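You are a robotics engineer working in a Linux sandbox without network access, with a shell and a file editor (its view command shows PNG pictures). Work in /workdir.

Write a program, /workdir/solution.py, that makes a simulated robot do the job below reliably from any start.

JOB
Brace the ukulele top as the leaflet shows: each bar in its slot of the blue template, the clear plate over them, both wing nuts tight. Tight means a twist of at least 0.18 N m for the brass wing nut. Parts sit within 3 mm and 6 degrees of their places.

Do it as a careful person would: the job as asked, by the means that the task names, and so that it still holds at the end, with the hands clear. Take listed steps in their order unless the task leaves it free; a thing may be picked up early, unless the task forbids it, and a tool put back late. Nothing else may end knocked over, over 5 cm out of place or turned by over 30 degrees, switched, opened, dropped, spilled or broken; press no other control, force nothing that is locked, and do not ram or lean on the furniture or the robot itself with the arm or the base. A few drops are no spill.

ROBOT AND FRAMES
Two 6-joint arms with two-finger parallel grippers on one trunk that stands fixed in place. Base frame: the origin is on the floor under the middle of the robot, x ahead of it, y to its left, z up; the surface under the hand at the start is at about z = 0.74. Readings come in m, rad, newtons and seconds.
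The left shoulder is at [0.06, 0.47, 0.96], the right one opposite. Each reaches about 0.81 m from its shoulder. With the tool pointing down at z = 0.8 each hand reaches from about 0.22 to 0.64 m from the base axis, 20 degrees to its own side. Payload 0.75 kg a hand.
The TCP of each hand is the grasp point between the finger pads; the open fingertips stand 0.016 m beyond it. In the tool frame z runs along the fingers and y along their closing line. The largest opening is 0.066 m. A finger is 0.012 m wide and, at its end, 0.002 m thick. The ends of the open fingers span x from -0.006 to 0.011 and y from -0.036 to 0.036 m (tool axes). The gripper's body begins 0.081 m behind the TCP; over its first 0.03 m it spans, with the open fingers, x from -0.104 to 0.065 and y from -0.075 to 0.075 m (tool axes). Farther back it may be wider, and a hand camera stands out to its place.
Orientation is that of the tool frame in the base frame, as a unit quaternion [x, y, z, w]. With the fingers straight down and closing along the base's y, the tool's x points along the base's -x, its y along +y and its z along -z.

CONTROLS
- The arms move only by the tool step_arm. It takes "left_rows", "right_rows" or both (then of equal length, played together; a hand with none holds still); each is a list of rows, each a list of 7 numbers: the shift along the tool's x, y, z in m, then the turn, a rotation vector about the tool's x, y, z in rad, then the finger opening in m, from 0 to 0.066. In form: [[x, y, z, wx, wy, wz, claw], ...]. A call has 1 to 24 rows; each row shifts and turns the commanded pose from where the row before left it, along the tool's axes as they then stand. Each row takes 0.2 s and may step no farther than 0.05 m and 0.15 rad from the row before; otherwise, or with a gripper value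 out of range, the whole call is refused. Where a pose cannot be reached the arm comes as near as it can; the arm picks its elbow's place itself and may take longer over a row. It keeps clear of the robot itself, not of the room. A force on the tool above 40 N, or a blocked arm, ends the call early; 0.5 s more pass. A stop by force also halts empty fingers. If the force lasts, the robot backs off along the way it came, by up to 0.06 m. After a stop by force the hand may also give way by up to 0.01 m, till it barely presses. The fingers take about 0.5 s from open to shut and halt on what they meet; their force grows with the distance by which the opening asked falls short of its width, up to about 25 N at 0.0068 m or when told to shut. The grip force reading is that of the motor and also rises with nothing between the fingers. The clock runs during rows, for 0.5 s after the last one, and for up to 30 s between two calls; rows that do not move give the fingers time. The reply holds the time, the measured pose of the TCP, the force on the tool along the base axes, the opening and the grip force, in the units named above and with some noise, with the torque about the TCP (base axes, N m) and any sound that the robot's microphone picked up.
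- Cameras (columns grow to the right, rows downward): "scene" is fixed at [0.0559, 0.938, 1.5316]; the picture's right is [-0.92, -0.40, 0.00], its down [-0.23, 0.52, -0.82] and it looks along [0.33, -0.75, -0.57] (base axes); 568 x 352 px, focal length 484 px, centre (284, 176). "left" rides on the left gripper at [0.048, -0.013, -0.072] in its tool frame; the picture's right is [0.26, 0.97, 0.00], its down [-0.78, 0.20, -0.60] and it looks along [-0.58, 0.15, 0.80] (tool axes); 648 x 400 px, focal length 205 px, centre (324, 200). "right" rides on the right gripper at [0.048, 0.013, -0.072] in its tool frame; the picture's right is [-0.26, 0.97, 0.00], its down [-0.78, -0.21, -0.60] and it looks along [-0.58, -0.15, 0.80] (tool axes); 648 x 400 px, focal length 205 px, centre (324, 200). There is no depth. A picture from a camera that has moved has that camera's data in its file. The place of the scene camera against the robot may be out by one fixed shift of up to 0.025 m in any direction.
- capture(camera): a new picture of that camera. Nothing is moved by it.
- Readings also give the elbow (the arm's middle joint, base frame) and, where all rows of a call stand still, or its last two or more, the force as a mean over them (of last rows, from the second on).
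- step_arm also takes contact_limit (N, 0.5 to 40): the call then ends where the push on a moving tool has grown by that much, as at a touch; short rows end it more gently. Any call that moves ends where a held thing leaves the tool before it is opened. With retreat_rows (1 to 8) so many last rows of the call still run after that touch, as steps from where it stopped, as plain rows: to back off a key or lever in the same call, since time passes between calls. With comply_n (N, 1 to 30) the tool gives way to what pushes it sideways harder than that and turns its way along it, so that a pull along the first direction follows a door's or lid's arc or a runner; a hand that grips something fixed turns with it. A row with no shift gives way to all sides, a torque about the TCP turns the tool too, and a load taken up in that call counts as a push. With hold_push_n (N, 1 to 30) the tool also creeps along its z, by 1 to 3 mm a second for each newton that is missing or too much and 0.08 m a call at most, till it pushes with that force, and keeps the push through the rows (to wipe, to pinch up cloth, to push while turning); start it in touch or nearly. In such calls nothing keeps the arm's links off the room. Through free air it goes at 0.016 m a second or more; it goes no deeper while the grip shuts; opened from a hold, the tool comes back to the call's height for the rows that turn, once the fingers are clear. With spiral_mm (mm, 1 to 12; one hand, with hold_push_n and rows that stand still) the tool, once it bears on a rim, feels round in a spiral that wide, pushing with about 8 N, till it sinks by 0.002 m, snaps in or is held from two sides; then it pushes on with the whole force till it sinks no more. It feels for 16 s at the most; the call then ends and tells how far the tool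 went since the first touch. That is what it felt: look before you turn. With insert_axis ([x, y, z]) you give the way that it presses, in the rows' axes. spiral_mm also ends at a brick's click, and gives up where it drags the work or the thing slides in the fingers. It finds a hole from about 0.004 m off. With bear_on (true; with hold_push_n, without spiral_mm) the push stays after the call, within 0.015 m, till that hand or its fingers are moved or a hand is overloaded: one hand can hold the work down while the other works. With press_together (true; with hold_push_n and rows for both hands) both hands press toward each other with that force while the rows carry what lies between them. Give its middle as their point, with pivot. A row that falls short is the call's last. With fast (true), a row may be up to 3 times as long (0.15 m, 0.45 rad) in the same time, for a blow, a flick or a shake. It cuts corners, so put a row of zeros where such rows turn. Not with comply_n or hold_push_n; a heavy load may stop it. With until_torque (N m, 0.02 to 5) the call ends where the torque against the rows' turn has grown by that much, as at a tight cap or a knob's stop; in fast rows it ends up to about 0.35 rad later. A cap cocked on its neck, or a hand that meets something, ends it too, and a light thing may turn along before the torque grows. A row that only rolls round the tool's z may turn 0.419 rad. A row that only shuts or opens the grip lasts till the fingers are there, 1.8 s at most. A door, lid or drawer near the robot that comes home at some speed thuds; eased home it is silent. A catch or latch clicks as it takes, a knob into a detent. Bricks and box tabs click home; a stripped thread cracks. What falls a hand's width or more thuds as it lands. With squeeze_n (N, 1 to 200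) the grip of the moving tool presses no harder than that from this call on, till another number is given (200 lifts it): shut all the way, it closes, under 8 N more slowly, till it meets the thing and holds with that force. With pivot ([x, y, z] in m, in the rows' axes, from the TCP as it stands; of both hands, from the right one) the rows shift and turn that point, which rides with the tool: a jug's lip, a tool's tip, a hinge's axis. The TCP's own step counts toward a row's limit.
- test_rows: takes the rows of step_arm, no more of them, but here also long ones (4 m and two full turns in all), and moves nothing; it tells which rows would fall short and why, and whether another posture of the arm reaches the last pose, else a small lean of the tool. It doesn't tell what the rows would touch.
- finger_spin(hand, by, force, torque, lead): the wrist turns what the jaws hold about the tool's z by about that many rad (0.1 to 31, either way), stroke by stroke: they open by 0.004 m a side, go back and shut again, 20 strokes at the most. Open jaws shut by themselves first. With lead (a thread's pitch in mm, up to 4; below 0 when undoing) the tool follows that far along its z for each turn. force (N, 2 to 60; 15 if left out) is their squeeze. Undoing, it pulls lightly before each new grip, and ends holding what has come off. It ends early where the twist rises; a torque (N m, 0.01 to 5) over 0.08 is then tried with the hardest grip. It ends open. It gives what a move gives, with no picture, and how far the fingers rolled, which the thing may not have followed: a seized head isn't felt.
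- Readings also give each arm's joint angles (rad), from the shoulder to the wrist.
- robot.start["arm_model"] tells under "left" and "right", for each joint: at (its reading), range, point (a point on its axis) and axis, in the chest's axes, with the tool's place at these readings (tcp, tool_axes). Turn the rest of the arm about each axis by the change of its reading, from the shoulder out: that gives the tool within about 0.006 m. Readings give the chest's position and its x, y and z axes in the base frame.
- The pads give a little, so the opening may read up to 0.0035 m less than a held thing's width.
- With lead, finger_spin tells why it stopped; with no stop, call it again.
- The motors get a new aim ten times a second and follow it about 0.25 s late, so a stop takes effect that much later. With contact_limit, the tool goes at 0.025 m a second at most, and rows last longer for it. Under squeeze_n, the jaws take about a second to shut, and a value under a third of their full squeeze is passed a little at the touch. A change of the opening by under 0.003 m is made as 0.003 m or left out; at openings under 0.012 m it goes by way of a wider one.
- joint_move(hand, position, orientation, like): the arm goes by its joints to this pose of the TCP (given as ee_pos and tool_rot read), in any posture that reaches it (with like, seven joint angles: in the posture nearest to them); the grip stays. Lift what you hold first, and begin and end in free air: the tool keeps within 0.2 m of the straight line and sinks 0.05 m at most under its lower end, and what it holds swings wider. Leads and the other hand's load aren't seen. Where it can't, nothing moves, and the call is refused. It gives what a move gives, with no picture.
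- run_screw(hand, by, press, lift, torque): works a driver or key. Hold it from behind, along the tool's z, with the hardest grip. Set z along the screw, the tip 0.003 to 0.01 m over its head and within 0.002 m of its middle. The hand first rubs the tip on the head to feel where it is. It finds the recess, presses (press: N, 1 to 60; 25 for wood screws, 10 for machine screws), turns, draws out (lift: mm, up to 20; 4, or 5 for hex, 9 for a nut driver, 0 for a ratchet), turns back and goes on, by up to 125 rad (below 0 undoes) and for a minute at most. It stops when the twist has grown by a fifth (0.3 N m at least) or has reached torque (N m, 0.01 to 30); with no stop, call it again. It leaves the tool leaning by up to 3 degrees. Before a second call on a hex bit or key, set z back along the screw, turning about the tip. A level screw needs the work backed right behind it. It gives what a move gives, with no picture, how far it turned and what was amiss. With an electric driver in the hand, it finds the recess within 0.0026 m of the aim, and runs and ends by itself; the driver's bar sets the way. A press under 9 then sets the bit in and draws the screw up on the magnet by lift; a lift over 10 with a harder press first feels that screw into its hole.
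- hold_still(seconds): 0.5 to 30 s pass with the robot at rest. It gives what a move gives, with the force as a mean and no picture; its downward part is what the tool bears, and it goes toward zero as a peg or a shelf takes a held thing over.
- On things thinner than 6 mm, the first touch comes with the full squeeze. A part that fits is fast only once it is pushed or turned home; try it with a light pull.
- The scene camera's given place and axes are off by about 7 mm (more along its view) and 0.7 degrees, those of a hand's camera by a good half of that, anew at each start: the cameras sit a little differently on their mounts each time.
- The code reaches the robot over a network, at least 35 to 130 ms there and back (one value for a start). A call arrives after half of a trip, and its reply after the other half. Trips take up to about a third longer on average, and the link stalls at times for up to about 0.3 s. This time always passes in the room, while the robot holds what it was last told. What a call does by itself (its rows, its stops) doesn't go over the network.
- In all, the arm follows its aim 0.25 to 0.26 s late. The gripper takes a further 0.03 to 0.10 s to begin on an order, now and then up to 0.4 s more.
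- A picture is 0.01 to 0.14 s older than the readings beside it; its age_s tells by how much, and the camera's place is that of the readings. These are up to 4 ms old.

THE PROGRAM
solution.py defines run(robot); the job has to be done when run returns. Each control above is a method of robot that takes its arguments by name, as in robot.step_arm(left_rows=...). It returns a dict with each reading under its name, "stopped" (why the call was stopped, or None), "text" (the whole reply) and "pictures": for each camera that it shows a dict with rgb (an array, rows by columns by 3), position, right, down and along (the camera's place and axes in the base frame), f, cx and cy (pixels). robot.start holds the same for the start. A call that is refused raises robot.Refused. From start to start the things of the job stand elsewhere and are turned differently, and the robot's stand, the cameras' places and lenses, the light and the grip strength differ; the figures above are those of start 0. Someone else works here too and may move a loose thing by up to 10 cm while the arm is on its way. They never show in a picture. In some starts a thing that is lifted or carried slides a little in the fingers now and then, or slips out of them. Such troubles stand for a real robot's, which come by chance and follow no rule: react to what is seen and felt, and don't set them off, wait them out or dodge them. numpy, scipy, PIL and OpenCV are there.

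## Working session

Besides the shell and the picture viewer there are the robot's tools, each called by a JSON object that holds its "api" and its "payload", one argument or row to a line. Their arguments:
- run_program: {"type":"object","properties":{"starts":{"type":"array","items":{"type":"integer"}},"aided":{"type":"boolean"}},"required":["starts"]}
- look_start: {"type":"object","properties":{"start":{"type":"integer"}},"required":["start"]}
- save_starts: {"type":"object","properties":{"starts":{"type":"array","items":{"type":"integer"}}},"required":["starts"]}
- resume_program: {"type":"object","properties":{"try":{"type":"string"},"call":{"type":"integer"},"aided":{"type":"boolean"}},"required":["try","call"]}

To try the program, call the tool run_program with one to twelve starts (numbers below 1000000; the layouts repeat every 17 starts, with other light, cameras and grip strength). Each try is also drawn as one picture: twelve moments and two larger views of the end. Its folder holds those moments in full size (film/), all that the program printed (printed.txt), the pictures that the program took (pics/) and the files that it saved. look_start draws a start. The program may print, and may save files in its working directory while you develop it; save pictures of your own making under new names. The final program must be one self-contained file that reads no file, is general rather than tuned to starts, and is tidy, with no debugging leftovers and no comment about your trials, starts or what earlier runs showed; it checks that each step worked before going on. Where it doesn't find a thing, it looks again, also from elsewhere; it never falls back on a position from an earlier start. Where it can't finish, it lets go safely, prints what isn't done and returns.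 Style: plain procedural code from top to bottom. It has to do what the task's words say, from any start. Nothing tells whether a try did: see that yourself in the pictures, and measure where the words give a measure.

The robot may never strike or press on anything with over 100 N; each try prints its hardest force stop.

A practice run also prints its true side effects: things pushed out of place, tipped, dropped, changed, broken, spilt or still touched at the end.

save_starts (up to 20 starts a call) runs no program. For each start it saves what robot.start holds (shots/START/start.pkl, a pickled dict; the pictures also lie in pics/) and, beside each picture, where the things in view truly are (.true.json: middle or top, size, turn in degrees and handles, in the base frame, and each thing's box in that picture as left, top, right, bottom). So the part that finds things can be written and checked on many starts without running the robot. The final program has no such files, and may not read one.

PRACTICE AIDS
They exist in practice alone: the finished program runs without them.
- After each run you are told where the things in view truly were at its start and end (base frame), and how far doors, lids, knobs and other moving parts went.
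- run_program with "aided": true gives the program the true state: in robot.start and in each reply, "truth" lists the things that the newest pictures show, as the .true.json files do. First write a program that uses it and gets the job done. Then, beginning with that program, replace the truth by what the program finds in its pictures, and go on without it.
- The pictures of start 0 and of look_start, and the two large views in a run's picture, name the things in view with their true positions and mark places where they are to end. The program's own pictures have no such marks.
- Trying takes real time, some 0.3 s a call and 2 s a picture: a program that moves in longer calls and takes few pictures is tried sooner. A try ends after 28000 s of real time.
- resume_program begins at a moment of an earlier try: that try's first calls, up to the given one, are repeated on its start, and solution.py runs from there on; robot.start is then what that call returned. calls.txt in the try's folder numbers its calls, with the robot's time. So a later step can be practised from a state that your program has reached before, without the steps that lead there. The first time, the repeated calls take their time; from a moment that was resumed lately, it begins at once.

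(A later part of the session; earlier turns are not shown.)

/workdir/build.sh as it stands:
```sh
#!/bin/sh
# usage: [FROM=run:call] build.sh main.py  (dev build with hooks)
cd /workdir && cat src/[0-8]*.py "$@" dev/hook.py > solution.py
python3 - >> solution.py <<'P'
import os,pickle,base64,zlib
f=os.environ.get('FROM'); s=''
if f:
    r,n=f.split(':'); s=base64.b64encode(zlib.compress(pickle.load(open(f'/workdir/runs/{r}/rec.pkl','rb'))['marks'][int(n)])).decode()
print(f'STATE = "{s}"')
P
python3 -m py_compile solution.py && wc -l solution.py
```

```bash
cd /workdir; cat src/30_grasp.py src/28_survey.py
```

```text
# ---------------------------------------------------------------- taking hold

PAD_GIVE = 1.1 * MM                         # the opening reads this much under a held part's width
LEANS = np.arange(-49, 50, 7) * DEG
SKEWS = np.arange(-35, 36, 7) * DEG
TWISTS = np.array([-50, -35, -18, 18, 35, 50]) * DEG


def grip_at(point, up, across, lean):
    """Tool pose in a part's frame: fingertips at the point, closing along across, coming from up
    and leaning about the closing line."""
    along = -turn(lean * across) @ up
    axes = np.c_[np.cross(across, along), across, along]
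    return point - axes @ TIP, axes


def nut_grips(up, skews):
    """A nut is held by its wing tips, by the hub's sides if it stands, or by the hub's faces if it lies."""
    found, normal = [], unit(up * [0, 1, 1])
    for flip in (1, -1):
        for lean in LEANS:
            dip = abs(np.sin(lean)) * MM
            if up[2] > 0.9:
                sides = grip_at((3 * dip - 5.5 * MM) * UP, UP, np.array([0.0, flip, 0]), lean)
                found.append((lean ** 2, sides if abs(lean) > DEG else (sides[0] * UP, sides[1]), 15 * MM, 6 * MM))
            for skew in skews:
                price, swing = 1 + lean ** 2 + (skew / 0.3) ** 2, turn(skew * np.cross(normal, [1, 0, 0]))
                wings = grip_at(2.5 * (MM * UP + dip * normal), swing @ normal, flip * swing[:, 0], lean)
                beyond = 3.5 * MM + HALF["wing nut"][0] * abs(wings[1][0, 2])
                found.append((price + 8 * (1 - swing @ normal @ up), shifted(wings, beyond * wings[1][:, 2]), 34 * MM, 5 * MM))
                if abs(up[2]) < 0.8:
                    level = unit(UP - up * up[2])
                    swing = turn(skew * np.cross(up, level))
                    faces = grip_at(NUT_HUB + up * (2 * dip + (2 - 5 * abs(up[2])) * MM), swing @ up, flip * swing @ level, lean)
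                    found.append((price, faces, abs(faces[1][2, 1]) * 9 * MM + norm(faces[1][:2, 1]) * 15 * MM, 5.5 * MM))
    return found


def grips(kind, up, skews=SKEWS, places=9, twists=(0.0,)):
    """Ways to hold a part from the side that faces along up (in its own frame), cheapest first.
    The hand may lean along the part, be skewed across it, or be twisted so that the jaws turn it.
    Each is its price, the grip, the width between the fingers, and how deep they go."""
    if kind == "wing nut":
        return sorted(nut_grips(up, skews), key=lambda option: option[0])
    half, found = HALF[kind], []
    face = 1 + int(abs(up[2]) > abs(up[1]))
    normal = np.eye(3)[face] * np.sign(up[face])
    depth = 15 * MM if kind == "plate" else min(8.5 * MM, 2 * half[face] - 1.5 * MM)
    offsets = np.linspace(-1, 1, places) * (half[0] - 10 * MM) * (places > 1)
    for skew, twist, lean, flip in product(skews, twists, LEANS, (1, -1)):
        top, across = (turn(twist * normal) @ about_x(skew) @ axis for axis in (normal, np.cross(normal, [flip, 0, 0])))
        edge, side = about_z(abs(skew))[:2, :2] @ [half[face], half[3 - face]]
        grip = grip_at(top * (edge - depth + 5 * MM * abs(np.sin(lean))), top, across, lean)
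        price = lean ** 2 + (skew / 0.25) ** 2 + (twist / 0.5) ** 2 + 2 * (1 - top @ up)
        width = 2 * side / np.cos(twist) + 12 * MM * abs(np.tan(twist))
        found += [(price + ((abs(offset) - 11 * MM * (normal[2] < 1)) / 0.06) ** 2, shifted(grip, [offset, 0, 0]), width, depth) for offset in offsets]
    return sorted(found, key=lambda option: option[0])


def squared(kind, grip, gap=None):
    """The grip once the jaws are shut: they centre the part and turn two of its sides to the pads,
    or jam on two edges. The gap between them tells which. A nut's wing tips stay as they are."""
    position, axes = invert(grip)
    half = HALF[kind]
    spans = list(np.diag(half))
    if gap is not None and kind in BARS:
        spans += [half * [0, 1, 1], half * [0, 1, -1]]
    span = min(spans, key=lambda span: np.arccos(min(abs(axes[1] @ unit(span)), 1))
               + (0 if gap is None else min(abs(2 * norm(span) - PAD_GIVE - gap) / (3 * MM), 1.0)))
    axis = axes @ unit(span) * np.sign(axes[1] @ span)
    swing = turn(np.cross(axis, [0, 1, 0]) / np.sinc(np.arccos(min(axis[1], 1)) / np.pi))
    if kind == "wing nut" and span[0]:
        swing = np.eye(3)
    middle = axes @ NUT_HUB * (kind == "wing nut")
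    return invert((TIP + (swing @ (position + middle - TIP)) * [1, 0, 1] - swing @ middle, swing @ axes))


def fit_fingers(pose, width, depth, floors, others):
    """The widest opening and the deepest reach for which there is room at a grasp:
    their price, the opening, and how far short of the full depth the fingers stay."""
    options = [(extra + 8 * MM / (depth - short), width + spare * MM, short)
               for spare, extra in ((16, 0), (10, 0.3), (6, 1), (3.5, 2)) for short in np.linspace(0, depth - 1.2 * MM, int(depth / (1.3 * MM)) + 1)]
    best = (np.inf, None, None)
    for price, opening, short in options[-1:] + sorted(options[:-1]):
        if price < best[0]:
            at, (points, margins) = shifted(pose, short * UP), hand_points(opening)
            room = distances(carry(at, points), others)
            if np.all(room > 0.35 * margins - 0.5 * MM) and clearance(at, (points, margins), floors) > -0.7 * MM:
                best = min(best, (price + 0.5 * max(0.0, 3 * MM - (room - margins).min()) / MM, opening, short), key=lambda option: option[0])
            elif best[1] is None:
                break
    return best


def turned_by_jaws(kind, pose, jaws):
    """Where a bar lies once jaws that stand twisted to it have shut."""
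    tip = carry(jaws, TIP)
    twist = (np.arctan2(jaws[1][1, 1], jaws[1][0, 1]) - heading_of(pose)) % np.pi - np.pi / 2
    return compose((tip, about_z(twist)), shifted(pose, -tip)) if abs(twist) > 10 * DEG and kind != "wing nut" else pose


def choose_grip(thing, sequel, twists=(0.0,)):
    """The cheapest way to pick a part up; sequel(hand, grip) prices what is then to be done with it.
    Returns the price, hand, grip, opening, and the depth of the hold; an infinite price if there is none."""
    kind, up = thing["kind"], thing["pose"][1][2]
    floors, others, best = supports(), clutter(thing), (np.inf, None)
    for price, grip, width, depth in grips(kind, up, twists=twists):
        if price + 0.5 > best[0]:
            break
        pose = compose(thing["pose"], grip)
        if any(twists) and distances(spine(kind, turned_by_jaws(kind, thing["pose"], pose)) + 2 * MM * UP, floors + others).min() < 5 * MM:
            continue
        for hand in HANDS:
            total = price + strain(hand, pose, width + 16 * MM) + 0.3 * thing["tries"] * JOB["chance"].random()
            if total + 0.5 < best[0] and total + 0.5 + sequel(hand, squared(kind, grip)) < best[0]:
                extra, opening, short = fit_fingers(pose, width, depth, floors, others)
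                if total + extra < best[0] and reachable(hand, shifted(pose, 0.04 * UP), opening):
                    final = shifted(grip, short * up)
                    total += extra + sequel(hand, squared(kind, final))
                    best = min(best, (total, hand, final, opening, depth - short), key=lambda option: option[0])
    log("plan", kind, best[0], *([best[1], show(best[2]), best[3] * 1000, best[4] * 1000] if best[1] else []))
    return best


def refine(kind, pose, view, height=1 * MM):
    """The pose of a part that should be just ahead of the fingers, and the share that agrees."""
    swing = 3 * MM / HALF[kind][0]
    turned = [nudged(pose, np.r_[0, 0, 0, 0, 0, angle]) for angle in np.linspace(-swing, swing, 5)]
    tint = tint_of(kind, pose[0])
    _, start = search_body([view], SHAPES[kind], turned, tint, level_shifts(7 * MM, 0.75 * MM))[0]
    spread = np.array([5 * MM, 5 * MM, height, 0.7 * DEG, 0.7 * DEG, swing])
    found, share, _ = fit_body([view], SHAPES[kind], start, tint, (4, 3, 2, 2), spread, slack=0.1 * MM)
    log("refine", kind, show(found), share, difference(found, pose)[:3] * 1000, true_near(kind, found[0]))
    return found, share


def shut_on(hand, kind, pose):
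    """Shut the jaws on a part at this pose. Returns the grip, or None if they hold nothing."""
    set_fingers(hand, 0)
    log("gap", kind, ARM[hand]["gap"] * 1000, difference(aim_of(hand), tool(hand))[:3] * 1000, ARM[hand]["force"])
    return squared(kind, compose(invert(pose), tool(hand)), ARM[hand]["gap"]) if ARM[hand]["gap"] > 3 * MM else None


def withdraw(hand, opening, way=UP):
    """Open the fingers and draw them away."""
    set_fingers(hand, opening)
    path = line(hand, tool(hand), shifted(tool(hand), 0.04 * way), 8 * MM)
    follow(hand, [np.clip(q, JOINT_LOW, JOINT_HIGH) for q in path])


def grasp(thing, hand, grip, opening, depth):
    """Take hold of a part where it lies. Glare can hide it from above; if it does so again, with the
    part just seen from both sides, the hand goes by those views."""
    kind = thing["kind"]
    thing["tries"] += 1
    park(OTHER[hand])
    travel(hand, shifted(compose(thing["pose"], grip), 0.035 * UP), opening)
    found, share = refine(kind, thing["pose"], look(hand))
    thing["hidden"] = share < 0.4 and not thing.get("hidden")
    if thing["hidden"]:
        raise Setback(f"the {kind} does not show between the fingers")
    if share >= 0.4:
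        thing["pose"] = found
    pose = compose(thing["pose"], grip)
    settle(hand, shifted(pose, 0.016 * UP), tolerance=min(1.5 * MM, (opening - 4 * MM) / 14))
    close_in(hand, shifted(pose, -0.5 * max(0.0, 5 * MM - depth) * UP))
    grip = shut_on(hand, kind, turned_by_jaws(kind, thing["pose"], pose))
    if grip is None:
        withdraw(hand, opening)
        if thing["share"] < 0.65:
            JOB["barren"].append(thing["pose"][0])
            forget(thing)
        raise Setback(f"the fingers missed the {kind}")
    thing.update(hand=hand, grip=grip)


def rolls_for_gap(kind, pose, gap):
    """The turns about its length by which a held part may differ from this pose: a bar may be a
    quarter turn round, if the gap between the fingers suits that."""
    width = 2 * HALF[kind][[2, 1]] @ abs(pose[1][1, 1:])
    return (0, np.pi / 2, -np.pi / 2) if kind in BARS and abs(width - PAD_GIVE - gap) < 1.2 * MM else (0,)


def inspect_grip(thing, view):
    """Make sure that a part is still held, and fit its outline in the hand's own picture."""
    kind, pose = thing["kind"], invert(thing["grip"])
    if view["gap"] < 3 * MM:
        raise Setback(f"the {kind} has slipped out")
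    own, parts, tint = [{**view, "camera": camera_mount(view["hand"])}], SHAPES[kind], tint_of(kind)
    along = unit(np.array([pose[1][0, 0], 0, pose[1][2, 0]]) if kind != "wing nut" else np.array([1.0, 0, 0]))
    frame = None, np.c_[along, [0, 1, 0], np.cross(along, [0, 1, 0])]
    found, share, _ = fit_body(own, parts, pose, tint, (8, 6, 4, 3, 2, 2), spread_of(frame, (4, 0.4, 0.8), (1.5, 0.8, 0.7)), slack=0.05 * MM)
    if share < 0.7:
        tipped = [compose((TIP, about_y(angle * DEG)), (pose[0] - TIP, pose[1] @ about_x(roll)))
                  for angle in range(-30, 31, 3) for roll in rolls_for_gap(kind, pose, view["gap"])]
        shifts = level_grid(np.arange(-14, 15) * MM, np.arange(-4, 7, 2) * MM, 0.0).reshape(-1, 3) @ frame[1][:, [0, 2, 1]].T
        _, start = search_body(own, parts, tipped, tint, shifts)[0]
        slid, better, _ = fit_body(own, parts, start, tint, (4, 3, 2, 2), spread_of(frame, (3, 0.4, 1.5), (1.5, 2, 0.7)), slack=0.05 * MM)
        log("  slid?", better, difference(slid, pose) * 1000)
        if better > share + 0.15:
            found, share = slid, better
    log("grip", kind, share, difference(found, pose) * 1000, show(compose(tool(view["hand"]), found)), true_near(kind, pose_of(thing)[0]))
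    if share > 0.4:
        thing["grip"] = invert(found)


def lift(thing):
    hand = thing["hand"]
    glide(hand, shifted(aim_of(hand), 0.04 * UP), (4 if thing["kind"] == "plate" else 8) * MM)
    inspect_grip(thing, look(hand))


# ---------------------------------------------------------------- looking around

BAR_SIDE = [(-0.115, 0.25), (0.0, 0.26), (0.115, 0.26), (0.23, 0.29)]
NUT_SIDE = [(-0.05, -0.225), (0.15, -0.225)]
MIDDLE = [(-0.1, 0.07), (-0.1, -0.1), (0.03, 0.08), (0.03, -0.08), (0.17, 0.09), (0.17, -0.09)]


def gaze(hand, target, distance, heading, pitch=0.0, roll=0.0, ahead=0.3):
    """Tool pose from which the camera has the target in the free part of its picture."""
    axes = about_z(heading) @ about_y(pitch) @ about_x(roll) @ DOWN
    sight = unit(np.array([-ahead, 0.1 * SIDE[hand], 1.0]))
    return target - axes @ (distance * sight + camera_mount(hand)[0]), axes


def from_shoulder(hand, point):
    return point - carry(invert(JOB["jig"]), shoulder(hand))


def bearing(hand, point):
    offset = from_shoulder(hand, point)
    return np.arctan2(offset[1], offset[0])


def nearer_hand(point):
    return min(HANDS, key=lambda hand: norm(from_shoulder(hand, point)))


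def look_at(hand, target, distance, heading, sight=-UP):
    """Look at a target, as nearly as reach and room allow along this line of sight and with the
    hand turned to this heading. Returns a list of the one view, or an empty one."""
    options = []
    for swing in (0, -0.4, 0.4, -0.8, 0.8, -1.3, 1.3, -2, 2):
        for pitch in np.arange(-0.9, 0.76, 0.15):
            for roll in np.arange(-0.75, 0.76, 0.25):
                for farther in (0, 0.03, 0.07):
                    pose = gaze(hand, target, distance + farther, heading + swing, pitch, roll, 0.23)
                    seen = unit(target - carry(pose, ARM[hand]["mount"][0]))
                    options.append((norm(seen - sight) + 0.25 * abs(swing) + 5 * farther, pose))
    cloud, solids = hand_points(WIDE), obstacles(hand)
    for _, pose in sorted(options, key=lambda option: option[0]):
        if reachable(hand, pose, WIDE) and clearance(pose, cloud, solids) > 0.02:
            travel(hand, pose, WIDE)
            return [look(hand)]
    return []


def look_from_both_sides(hand, pose, distance=0.15, swing=0.0):
    """Two close views of a part, from either side of its length."""
    park(OTHER[hand])
    across = about_z(heading_of(pose) + swing)[:, 1]
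    sights = [unit(0.65 * side * across - UP) for side in (1, -1)]
    return [view for sight in sights for view in look_at(hand, pose[0], distance, bearing(hand, pose[0]), sight)]


def scan(hand, spots, swing):
    """Look down twice at each of those spots of the bench that are on this hand's side."""
    spots = [np.array([x, y, 0.01]) for x, y in spots]
    spots = [spot for spot in spots if nearer_hand(spot) == hand]
    if spots:
        park(OTHER[hand])
    return ([view for spot in spots for view in look_at(hand, spot, 0.21, swing - SIDE[hand] * np.pi / 2)]
            + [view for spot in spots[::-1] for view in look_at(hand, spot, 0.19, swing)])


def forget(thing):
    """Strike a part from the known things; the search for it will start where it was."""
    JOB["last"], thing["hand"] = pose_of(thing)[0], None
    JOB["things"] = [other for other in JOB["things"] if other is not thing]


def loose(kind):
    return [thing for thing in JOB["things"] if thing["kind"] == kind and not thing["done"]]


def next_part(kind):
    """The part of this kind to work on. If none is known, it is searched for, first where one
    was last, then over the whole bench, each time from other sides."""
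    views, spots = [], BAR_SIDE + MIDDLE + NUT_SIDE
    for sweep, least in enumerate((0.6, 0.55, 0.42)):
        if loose(kind):
            break
        if sweep:
            JOB["things"] = [thing for thing in JOB["things"] if thing["done"] or thing["hand"] or thing["kind"] == "plate"]
        nearest = [JOB["last"][:2]] + sorted(spots, key=lambda spot: norm(spot - JOB["last"][:2]))[:3]
        views += [view for hand in HANDS for view in scan(hand, spots if sweep else nearest, 0.7 * (sweep % 2) - 0.35 * sweep)]
        search_bench(views, least)
    if not loose(kind):
        JOB["barren"] = []
        raise Setback(f"no {kind} is to be seen")
    return max(loose(kind), key=lambda thing: (bool(thing["hand"]), thing["tries"] > 0, thing["pose"][1][2, 2] > 0.9, thing["share"]))


def study(hand, thing):
    """Make sure from close by that a part is there, and of how it lies."""
    kind, pose = thing["kind"], thing["pose"]
    views = look_from_both_sides(hand, pose, 0.2 if kind == "plate" else 0.15)
    for again in (False, True):
        if again:
            views += look_from_both_sides(hand, pose, 0.17, 0.9)
        near = [pose] + [guess for swing in (0, -0.25, 0.25)[:1 + 2 * again] for guess in guesses(kind, pose[0], heading_of(pose) + swing)]
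        found, share = examine(views, kind, near, (16 if again else 8) * MM)
        log("study", kind, show(found), share, true_near(kind, found[0]))
        if share > (0.5 if again else 0.68):
            thing.update(pose=grounded(kind, found), share=max(share, thing["share"]))
            return
    if not thing["tries"] and thing["share"] < 0.7:
        JOB["barren"].append(pose[0])
    forget(thing)
    raise Setback(f"the {kind} is not where it was seen")


# ---------------------------------------------------------------- getting ready

def begin(robot):
    JOB.clear()
    JOB.update(robot=robot, jig=(np.array([0.4, 0.0, 0.74]), np.eye(3)), place=HERE, filled=[], things=[], barren=[],
               last=np.zeros(3), chance=np.random.default_rng(0))
    JOB["bottles"] = [{"kind": kind, "pose": (np.array([x, 0.34, HALF[kind][2]]), np.eye(3)), "hand": None, "home": None}
                      for kind, x in BOTTLE_ROW.items()]
    for hand in HANDS:
        ARM[hand] = {"fit": np.zeros(len(PRIOR)), "sightings": [], "tips": [], "barred": [], "opening": WIDE, "trim": DROOP.copy()}
    note(robot.start)
    for hand in HANDS:
        take_over(hand)
        picture = robot.start["pictures"][hand]
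        axes = Rotation.from_matrix(np.array([picture["right"], picture["down"], picture["along"]]).T).as_matrix()
        ARM[hand]["mount"] = compose(invert(ARM[hand]["command"]), (np.array(picture["position"]), axes))


def locate_jig():
    """Find the jig roughly, from where the hands are or else from above the bench's middle."""
    guess = JOB["jig"]
    for hand, y in [(None, 0), ("left", 0.12), ("right", -0.12), ("left", -0.03), ("right", 0.03)]:
        if hand:
            park(OTHER[hand])
            travel(hand, gaze(hand, np.array([0, y, 0.03]), 0.33, 0.0, ahead=0.4))
        found = []
        for view in map(look, [hand] if hand else HANDS):
            read = compose(guess, view["camera"])
            found.append((search_jig(view, 0.25)[0], compose(read, invert(view["camera"]))))
        agree, pose = max(found, key=lambda sighting: sighting[0])
        log("jig", agree, show(pose))
        if agree >= 80:
            JOB["jig"] = np.r_[pose[0][:2], guess[0][2]], about_z(heading_of(pose))
            return
    raise Setback("the jig is not to be seen")


def learn_arm(hand):
    """Look at the jig from postures far apart, and fit the arm's errors to what is seen."""
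    park(OTHER[hand])
    arm, cloud, solids = ARM[hand], hand_points(WIDE), obstacles(hand)
    poses = [gaze(hand, 0.03 * UP, distance, bearing(hand, np.zeros(3)) + heading, pitch, roll)
             for distance in (0.19, 0.26) for heading in (-1.8, -0.9, 0, 0.9, 1.8)
             for pitch in (-0.4, 0, 0.35) for roll in (-0.45, 0, 0.45)]
    poses = [pose for pose in poses if reachable(hand, pose, WIDE) and clearance(pose, cloud, solids) > 0.04]
    spread = np.array([joints_for(hand, pose) for pose in poses]) * [4, 3, 2, 1.5, 1.5, 0.6]
    order = [int(np.argmin(norm(spread - spread.mean(0))))]
    while len(order) < 14:
        order.append(int(np.argmax(np.min([norm(spread - spread[i]) for i in order], 0))))
    views = []
    for i in sorted(order[:8], key=lambda i: spread[i, 5]) + order[8:]:
        travel(hand, poses[i])
        views.append(look(hand))
        find_fingertips(hand, views)
        calibrate(hand)
        views[-1].update(camera=camera_at(hand, arm["q"]), clear=clear_of_fingers(views[-1]))
        trial = dict(views[-1])
        agree, share, information = search_jig(trial, 0.06) if len(arm["sightings"]) < 5 else track_jig(trial, (8, 6, 4, 3, 2, 2), (0.01, 0.03))
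        log("calib", hand, agree, round(share, 2), difference(trial["camera"], views[-1]["camera"]) * 1000, len(arm["tips"]))
        if agree >= 100 and share > 0.35:
            doubt = 6 * np.linalg.inv(information) + np.diag(np.repeat([0.35 * MM, 0.06 * DEG], 3) ** 2)
            arm["sightings"].append((arm["q"], trial["camera"], np.linalg.cholesky(np.linalg.inv(doubt)).T))
            calibrate(hand)
        if len(arm["sightings"]) >= 8 and arm["tips"]:
            break
    if len(arm["sightings"]) < 5 or not arm["tips"]:
        raise Setback(f"the {hand} camera shows too little of the jig or of the fingers")
    for view in views:
        view["camera"] = camera_at(hand, view["q"])
    return views


def get_ready():
    """Find the jig, calibrate both arms on it, and find the parts."""
    if not any(ARM[hand]["sightings"] for hand in HANDS):
        locate_jig()
    for hand in HANDS:
        park(hand)
    views = []
    for hand in ("right", "left"):
        views += learn_arm(hand) + scan(hand, BAR_SIDE + NUT_SIDE, 0.0)
    search_bench(views, 0.55)
    next_part("plate")
```

```bash
cd /workdir; cat src/25_shape.py src/15_room.py
```

```text
def outline(view, parts, pose, spacing):
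    """Points along the silhouette of a body of convex parts, about spacing pixels apart.
    Returns them with their pixels and their outward normals in the picture."""
    hulls = []
    for part in parts:
        corners = carry(pose, part)
        pixels = project(view, corners)
        order = cv2.convexHull(pixels.astype(np.float32), returnPoints=False)[:, 0]
        sides = np.roll(pixels[order], -1, 0) - pixels[order]
        hulls.append((corners[order], pixels[order], norm(sides), unit(sides[:, ::-1] * [1, -1])))
    found = []
    for number, (corners, _, lengths, normals) in enumerate(hulls):
        ends = np.cumsum(np.minimum(lengths, 400))
        steps = np.arange(spacing / 2, ends[-1], spacing)
        side = np.searchsorted(ends, steps)
        back = (ends[side] - steps) / np.minimum(lengths[side], 400)
        points = np.roll(corners, -1, 0)[side] * (1 - back[:, None]) + corners[side] * back[:, None]
        pixels, free = project(view, points), np.ones(len(side), bool)
        for other, (_, starts, _, walls) in enumerate(hulls):
            if other != number:
                free &= (pixels @ walls.T - (starts * walls).sum(1)).max(1) > 0.5
        found.append(np.c_[points, pixels, normals[side]][free])
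    found = np.vstack(found)
    return found[:, :3], found[:, 3:5], found[:, 5:]


def outline_weights(parts, pose, points):
    """Weights that make each end of a body count as much as its middle."""
    along = (points - pose[0]) @ pose[1][:, 0]
    group = np.digitize(along, np.array([-1, 1]) * abs(max(part[:, 0].max() for part in parts) - 13 * MM))
    return 1 / (np.bincount(group)[group] + 2.0)


def fit_body(views, parts, pose, tint, spans, spread, slack=0.6 * MM, spacing=2.5):
    """Fit a body's silhouette to the edges in some views. spread is how far its pose may be out,
    as a matrix or along each axis; slack how far each camera may be.
    Returns the pose, the share of the outline in sight that agrees, and the information matrix."""
    start, count = pose, len(views)
    stiffness = np.eye(6 + 2 * count)
    stiffness[:6, :6] = np.linalg.inv(spread) if np.ndim(spread) == 2 else np.diag(1 / np.square(spread))
    stiffness[6:, 6:] /= (slack * views[0]["f"] / norm(pose[0] - views[0]["camera"][0]) + 1e-3) ** 2
    shifts = np.zeros(2 * count)
    for span in spans:
        found = [np.zeros((0, 11 + 2 * count))]
        for number, view in enumerate(views):
            points, pixels, normals = outline(view, parts, pose, spacing)
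            pixels = pixels + shifts[2 * number:2 * number + 2]
            use = sample(view["clear"], pixels) > 0.99
            if use.any():
                points, pixels, normals = points[use], pixels[use], normals[use]
                edges, merit = find_edges(view, pixels, normals, np.tile(tint, (len(pixels), 1)), span)
                jacobian = np.c_[edge_jacobian(view, points, normals, pose[0]), np.zeros((len(points), 2 * count))]
                jacobian[:, 6 + 2 * number:8 + 2 * number] = normals
                found.append(np.c_[points, merit, ((pixels - edges) * normals).sum(1), jacobian])
        found = np.vstack(found)
        points, merit, misses, rows = found[:, :3], found[:, 3], found[:, 4], found[:, 5:]
        if (merit > 0.15).sum() < 8:
            return start, 0.0, np.zeros((6, 6))
        trust = np.clip((merit - 0.1) / 0.35, 0, 1)
        step, information = robust_step(rows, misses, max(0.4, span / 5), stiffness, np.r_[difference(start, pose), -shifts], trust)
        weights = outline_weights(parts, pose, points)
        pose, shifts = nudged(pose, step[:6]), shifts + step[6:]
    return pose, (trust * np.exp(-((misses + rows @ step) / 0.9) ** 2)) @ weights / weights.sum(), information[:6, :6]


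def smoothed(view):
    return cv2.GaussianBlur(np.float32(view["rgb"]), (0, 0), 1.0)


def edge_maps(view, tint):
    """The picture's edges, as vectors at twice their angle, and its tint."""
    smooth, ones = smoothed(view), np.ones(3, np.float32)
    down, right = np.gradient(smooth, axis=(0, 1))
    double = (right ** 2 - down ** 2) @ ones, 2 * (right * down) @ ones
    slope = np.sqrt(np.hypot(*double))
    gain = 1 / (slope * (slope + 0.06 * np.sqrt(smooth ** 2 @ ones) + 2.5) + 1e-6)
    return np.dstack([part * gain for part in double]), tones(smooth) @ np.float32(tint)


def search_body(views, parts, poses, tint, shifts):
    """Try each pose at each shift. Returns (score, pose) for each pose's best shift, best first."""
    maps, results = [edge_maps(view, tint) for view in views], []
    for pose in poses:
        total, seen = 0.0, 1e-9
        for view, (edges, shade) in zip(views, maps):
            points, _, normals = outline(view, parts, pose, 3.5)
            pixels = project(view, points + shifts[:, None])
            clear, weights = sample(view["clear"], pixels), outline_weights(parts, pose, points)
            double = np.c_[normals[:, 0] ** 2 - normals[:, 1] ** 2, 2 * normals.prod(1)]
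            gate = tint_gate(sample(shade, pixels + 3 * normals) - sample(shade, pixels - 2 * normals))
            total = total + ((sample(edges, pixels) * double).sum(2) * gate * clear) @ weights
            seen = seen + (0.8 * clear + 0.2) @ weights
        best = np.argmax(total / seen)
        results.append(((total / seen)[best], shifted(pose, shifts[best])))
    return sorted(results, key=lambda result: -result[0])


def level_shifts(reach, step):
    axis = np.arange(-reach, reach + step / 2, step)
    return level_grid(axis, axis, 0.0).reshape(-1, 3)


def mask_of(view, parts, pose, margin):
    """1 where these convex parts cover the picture, or come within margin pixels of it."""
    mask = np.zeros(view["rgb"].shape[:2], np.uint8)
    for part in parts:
        corners = carry(pose, part)
        if ((corners - view["camera"][0]) @ view["camera"][1][:, 2]).min() > 0:
            pixels = np.clip(project(view, corners), -20000, 20000)
            cv2.fillConvexPoly(mask, cv2.convexHull(np.round(pixels).astype(np.int32)), 1)
    return cv2.dilate(mask, cv2.getStructuringElement(cv2.MORPH_ELLIPSE, (2 * margin + 1,) * 2))


def clear_of_fingers(view):
    own = {**view, "camera": camera_mount(view["hand"])}
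    clear = 1 - mask_of(own, both_fingers([FINGER_END] + FINGER_ROOT, view["gap"]), HERE, 2)
    clear[:3] = clear[-3:] = clear[:, :3] = clear[:, -3:] = 0
    return clear


def find_fingertips(hand, views):
    """Tell from the fingertips' outline where the camera truly sits on the gripper."""
    arm = ARM[hand]
    mount, ends = arm["mount"], both_fingers([FINGER_END], views[0]["gap"])
    view = {**views[0], "rgb": np.max([view["rgb"] for view in views], 0), "camera": mount}
    points, _, normals = outline(view, ends, HERE, 2)
    points, normals = points[points[:, 2] > -0.01], normals[points[:, 2] > -0.01]
    light = np.log(view["rgb"].sum(2) + 40.0)
    slopes = np.dstack([ndimage.gaussian_filter(light, 1.5, order=order) for order in ((0, 1), (1, 0))])
    slopes /= norm(slopes)[..., None] + 0.06
    axis = np.arange(-13.5, 14, 1.5) * MM
    shifts = np.stack(np.meshgrid(axis, axis, axis), -1).reshape(-1, 3)
    shift = shifts[(sample(slopes, project(view, points + shifts[:, None])) * normals).sum((1, 2)).argmax()]
    view["clear"] = mask_of(view, [points], (shift, np.eye(3)), 6)
    pose, share, information = fit_body([view], [end - mount[0] for end in ends], (mount[0] + shift, np.eye(3)),
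                                        [0.33, 0.33, 0.33, 0], (4, 3, 2, 2), PRIOR[MOUNT], slack=0, spacing=2)
    if share > 0.4:
        seen = compose((mount[0], np.eye(3)), compose(invert(pose), mount))
        spread = 4 * np.linalg.inv(information + np.diag(1 / (9 * PRIOR[MOUNT] ** 2))) + np.diag([0.2 * MM] * 3 + [0] * 3) ** 2
        arm["tips"] = [(seen, np.linalg.cholesky(np.linalg.inv(spread)).T)]


# ---------------------------------------------------------------- room to move

BOARD_TOP, BASE_TOP, TEMPLATE_TOP, STUD_TOP = 7 * MM, 27 * MM, 34 * MM, 67 * MM
STUD_Y = 0.146
DECK_EDGE, SHOULDER_RADIUS = np.array([0.17, 0.83]), 0.127          # x and z in the base frame
BOTTLE_ROW = {"wax bottle": -0.03, "oil bottle": 0.045, "cleaner bottle": 0.115, "polish bottle": 0.19}
HERE = (np.zeros(3), np.eye(3))


def solid(corners, pose=HERE, round_=False):
    """An obstacle: the box, or upright cylinder, that holds these points of a posed body."""
    low, high = corners.min(0), corners.max(0)
    return carry(pose, (low + high) / 2), pose[1], (high - low) / 2, round_


def supports():
    """The flat tops that a part may lie on: bench, board, the jig's base, its template, the plate."""
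    found = [solid(block((-137, 900), (-900, 900), (-200, 0))), solid(block((-110, 230), (-240, 300), (-50, 7)))]
    found += [solid(block(*extent), JOB["place"]) for extent in (
        ((-100, 100), (-162, 162), (0, 27)), ((-65, 65), (-125, 124), (0, 34)), ((-87, 87), (12, 100), (0, 34)))]
    return found + [solid(PLATE_SHEET, thing["pose"]) for thing in JOB["things"] if thing["kind"] == "plate" and not thing["hand"]]


def ground(points):
    """The height of what lies under these points."""
    height = np.zeros(points.shape[:-1])
    for middle, axes, half, _ in supports():
        inside = np.all(abs((points - middle) * [1, 1, 0] @ axes)[..., :2] < half[:2], -1)
        height = np.maximum(height, inside * (middle[2] + half[2]))
    return height


def clutter(skip=None):
    """The studs, what stands around the board, and the parts that lie about."""
    found = [solid(cylinder(3, (0, 67)) + [0, y, 0], JOB["place"], True) for y in (-STUD_Y, STUD_Y)]
    found += [solid(block((0, 100), (-180, 243), (0, 290)), (np.array([0.239, 0, 0]), about_y(20 * DEG))),
              solid(block((-100, 170), (-490, -280), (0, 31))), solid(block((170, 300), (-450, -300), (0, 50))),
              solid(block((-60, 600), (415, 900), (0, 105))), solid(block((130, 600), (440, 900), (0, 430)))]
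    found += [solid(part, bottle["pose"], True) for bottle in JOB["bottles"] for part in SHAPES[bottle["kind"]]
              if bottle is not skip and not bottle["hand"]]
    return found + [solid(np.vstack(SHAPES[thing["kind"]]), thing["pose"]) for thing in JOB["things"]
                    if thing is not skip and not thing["hand"]]


def hand_solids(pose, gap):
    return [solid(part, pose) for part in both_fingers(FINGER, gap) + GRIPPER]


def obstacles(hand=None):
    """All that is in a hand's way: with the rest, the other hand and its load."""
    found = supports() + clutter()
    if hand:
        load = load_of(OTHER[hand])
        found += hand_solids(tool(OTHER[hand]), ARM[OTHER[hand]]["gap"])
        found += [solid(bulk_of(load["kind"]), pose_of(load))] if load else []
    return found


def pose_of(thing):
    return compose(tool(thing["hand"]), invert(thing["grip"])) if thing["hand"] else thing["pose"]


def distances(points, solids):
    """Distance from each point to the nearest obstacle, below zero inside it."""
    nearest = np.full(len(points), 0.05)
    low, high = points.min(0), points.max(0)
    for middle, axes, half, round_ in solids:
        reach = abs(axes) @ half + 0.05
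        if np.all(middle - reach < high) and np.all(middle + reach > low):
            out = abs((points - middle) @ axes)
            out = np.c_[norm(out[:, :2]), out[:, 2]] - half[1:] if round_ else out - half
            nearest = np.minimum(nearest, norm(np.maximum(out, 0)) + np.minimum(out.max(1), 0))
    return nearest


def hand_points(opening, thing=None):
    """Points of a gripper and of what it holds, in the tool frame, with the margin that each needs."""
    points = np.vstack(both_fingers([FINGER_POINTS], opening) + [GRIPPER_POINTS])
    margins = 1 * MM + 0.06 * np.minimum(TIP[2] - points[:, 2], 0.1)
    if thing is None:
        return points, margins
    size = HALF[thing["kind"]] / MM
    load = fill(PLATE_SHEET if thing["kind"] == "plate" else block(*np.c_[-size, size]), 14 * MM)
    return np.vstack([points, carry(invert(thing["grip"]), load)]), np.r_[margins, np.zeros(len(load))]


def body_room(hand, q, opening):
    """How much room a hand has to spare toward the robot's own deck and shoulder."""
    pose = forward(hand, q)
    if pose[0][0] > 0.42:
        return 0.05
    points = hand_points(opening)[0]
    at = carry(pose, points)
    deck = norm(np.maximum(at[:, ::2] - DECK_EDGE, 0)) - np.where(points[:, 2] > -0.07, 9 * MM, 18 * MM)
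    return min(deck.min(), norm((at - shoulder(hand))[:, :2]).min() - SHOULDER_RADIUS)


def strain(hand, pose, opening=0.025):
    """How awkward a pose is for an arm, the more so near one that it has failed to take;
    infinite where it is out of reach."""
    q = joints_for(hand, pose)
    spare = np.minimum(q - JOINT_LOW, JOINT_HIGH - q)
    if spare.min() < 0 or body_room(hand, q, opening) < 0:
        return np.inf
    return float(np.exp(-spare / 0.12).sum() + 0.1 * q[3] ** 2) + 10 * sum(abs(q - other).max() < 0.15 for other in ARM[hand]["barred"])


def reachable(hand, pose, opening=0.025):
    return strain(hand, pose, opening) < 10


def clearance(pose, cloud, solids):
    return float((distances(carry(pose, cloud[0]), solids) - cloud[1]).min())


def load_of(hand):
    return next((thing for thing in JOB["things"] + JOB["bottles"] if thing["hand"] == hand), None)


def joint_path(corners, speed):
    path, limits = [], speed * np.array([0.075, 0.075, 0.1, 0.12, 0.12, 0.13])
    for a, b in zip(corners, corners[1:]):
        count = int(np.ceil((abs(b - a) / limits).max() - 1e-6))
        path += [a + (b - a) * (i + 1) / count for i in range(count)]
    return path or [corners[-1]]


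def detours(hand, start, end):
    """Lists of poses by way of which a hand may go from start to end: the plain ones first, then some at random."""
    def above(pose, height, shift):
        return shifted(pose, max(height - pose[0][2], 0) * UP + shift)

    for height, retreat in [(0, 0), (0.09, 0), (0.13, 0), (0.17, 0), (0.15, 0.05), (0.15, -0.05), (0.22, 0), (0.2, 0.1), (0.26, 0.12)]:
        yield [above(pose, height, -retreat * unit(from_shoulder(hand, pose[0]) * [1, 1, 0])) for pose in (start, end)]
    chance = JOB["chance"]
    for _ in range(120):
        middle = nudged(start, chance.uniform(0.2, 0.8) * difference(end, start))
        yield [above(pose, chance.uniform(0.1, 0.24), chance.normal(0, spread, 3) * [1, 1, 0])
               for pose, spread in ((start, 0.025), (middle, 0.08), (end, 0.025))]


def travel(hand, pose, opening=None):
    """Take the hand to a pose by the lowest way that keeps clear of everything. Fingers that are to
    end narrower close first, as they then need less room."""
    if opening is not None and opening < ARM[hand]["gap"] - 5 * MM:
        set_fingers(hand, opening, rest=0)
    gap = max(ARM[hand]["gap"], opening or 0)
    load, ends, solids = load_of(hand), (aim_of(hand), pose), obstacles(hand)
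    cloud = hand_points(gap, load)
    rooms = [clearance(end, cloud, solids) for end in ends]
    best = (-0.018, None)
    for count, vias in enumerate(detours(hand, *ends)):
        corners = [ARM[hand]["goal"]] + [np.clip(joints_for(hand, via), JOINT_LOW, JOINT_HIGH) for via in vias] + [joints_for(hand, pose)]
        spare = 0.0
        for q in joint_path(corners, 0.5):
            at = tool_at(hand, q)
            need = min([0.02] + [room - 2 * MM + 0.15 * norm(difference(at, end) * [1, 1, 1, 0.1, 0.1, 0.1]) for room, end in zip(rooms, ends)])
            spare = min(spare, clearance(at, cloud, solids) - need, body_room(hand, q, gap) + 2 * MM)
            if spare < best[0]:
                break
        if spare > best[0]:
            best = spare, corners
        if best[0] >= -max(0, count - 7) * 0.1 * MM:
            break
    log(*["  detour", count, best[0] * 1000, show(ends[0]), show(ends[1]), np.array(rooms) * 1000] * (count > 8))
    if best[1] is None:
        ARM[hand]["barred"].append(corners[-1])
        raise Setback(f"there is no clear way for the {hand} hand")
    follow(hand, joint_path(best[1], 0.4 if load and load["kind"] == "plate" else 1.0), opening, rest=1)


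def rest_pose(hand):
    """Where a hand waits, in the base frame."""
    return np.array([0.27, 0.44 * SIDE[hand], 1.0]), DOWN


def park(hand):
    """Take the hand out of the other's way."""
    pose = compose(invert(JOB["jig"]), rest_pose(hand))
    if norm(tool(hand)[0] - pose[0]) > 0.04:
        travel(hand, pose)
    if not ARM[hand]["squared"]:
        square_up(hand)
```

```bash
cd /workdir; ./build.sh; python3 dev/final.py
```

```text
2323 solution.py
unused top {'run'}
unused in shove {'grip'}
UNDEFINED in persist {'tries'}
/workdir/v/final.py 2212 lines; longest 160
```

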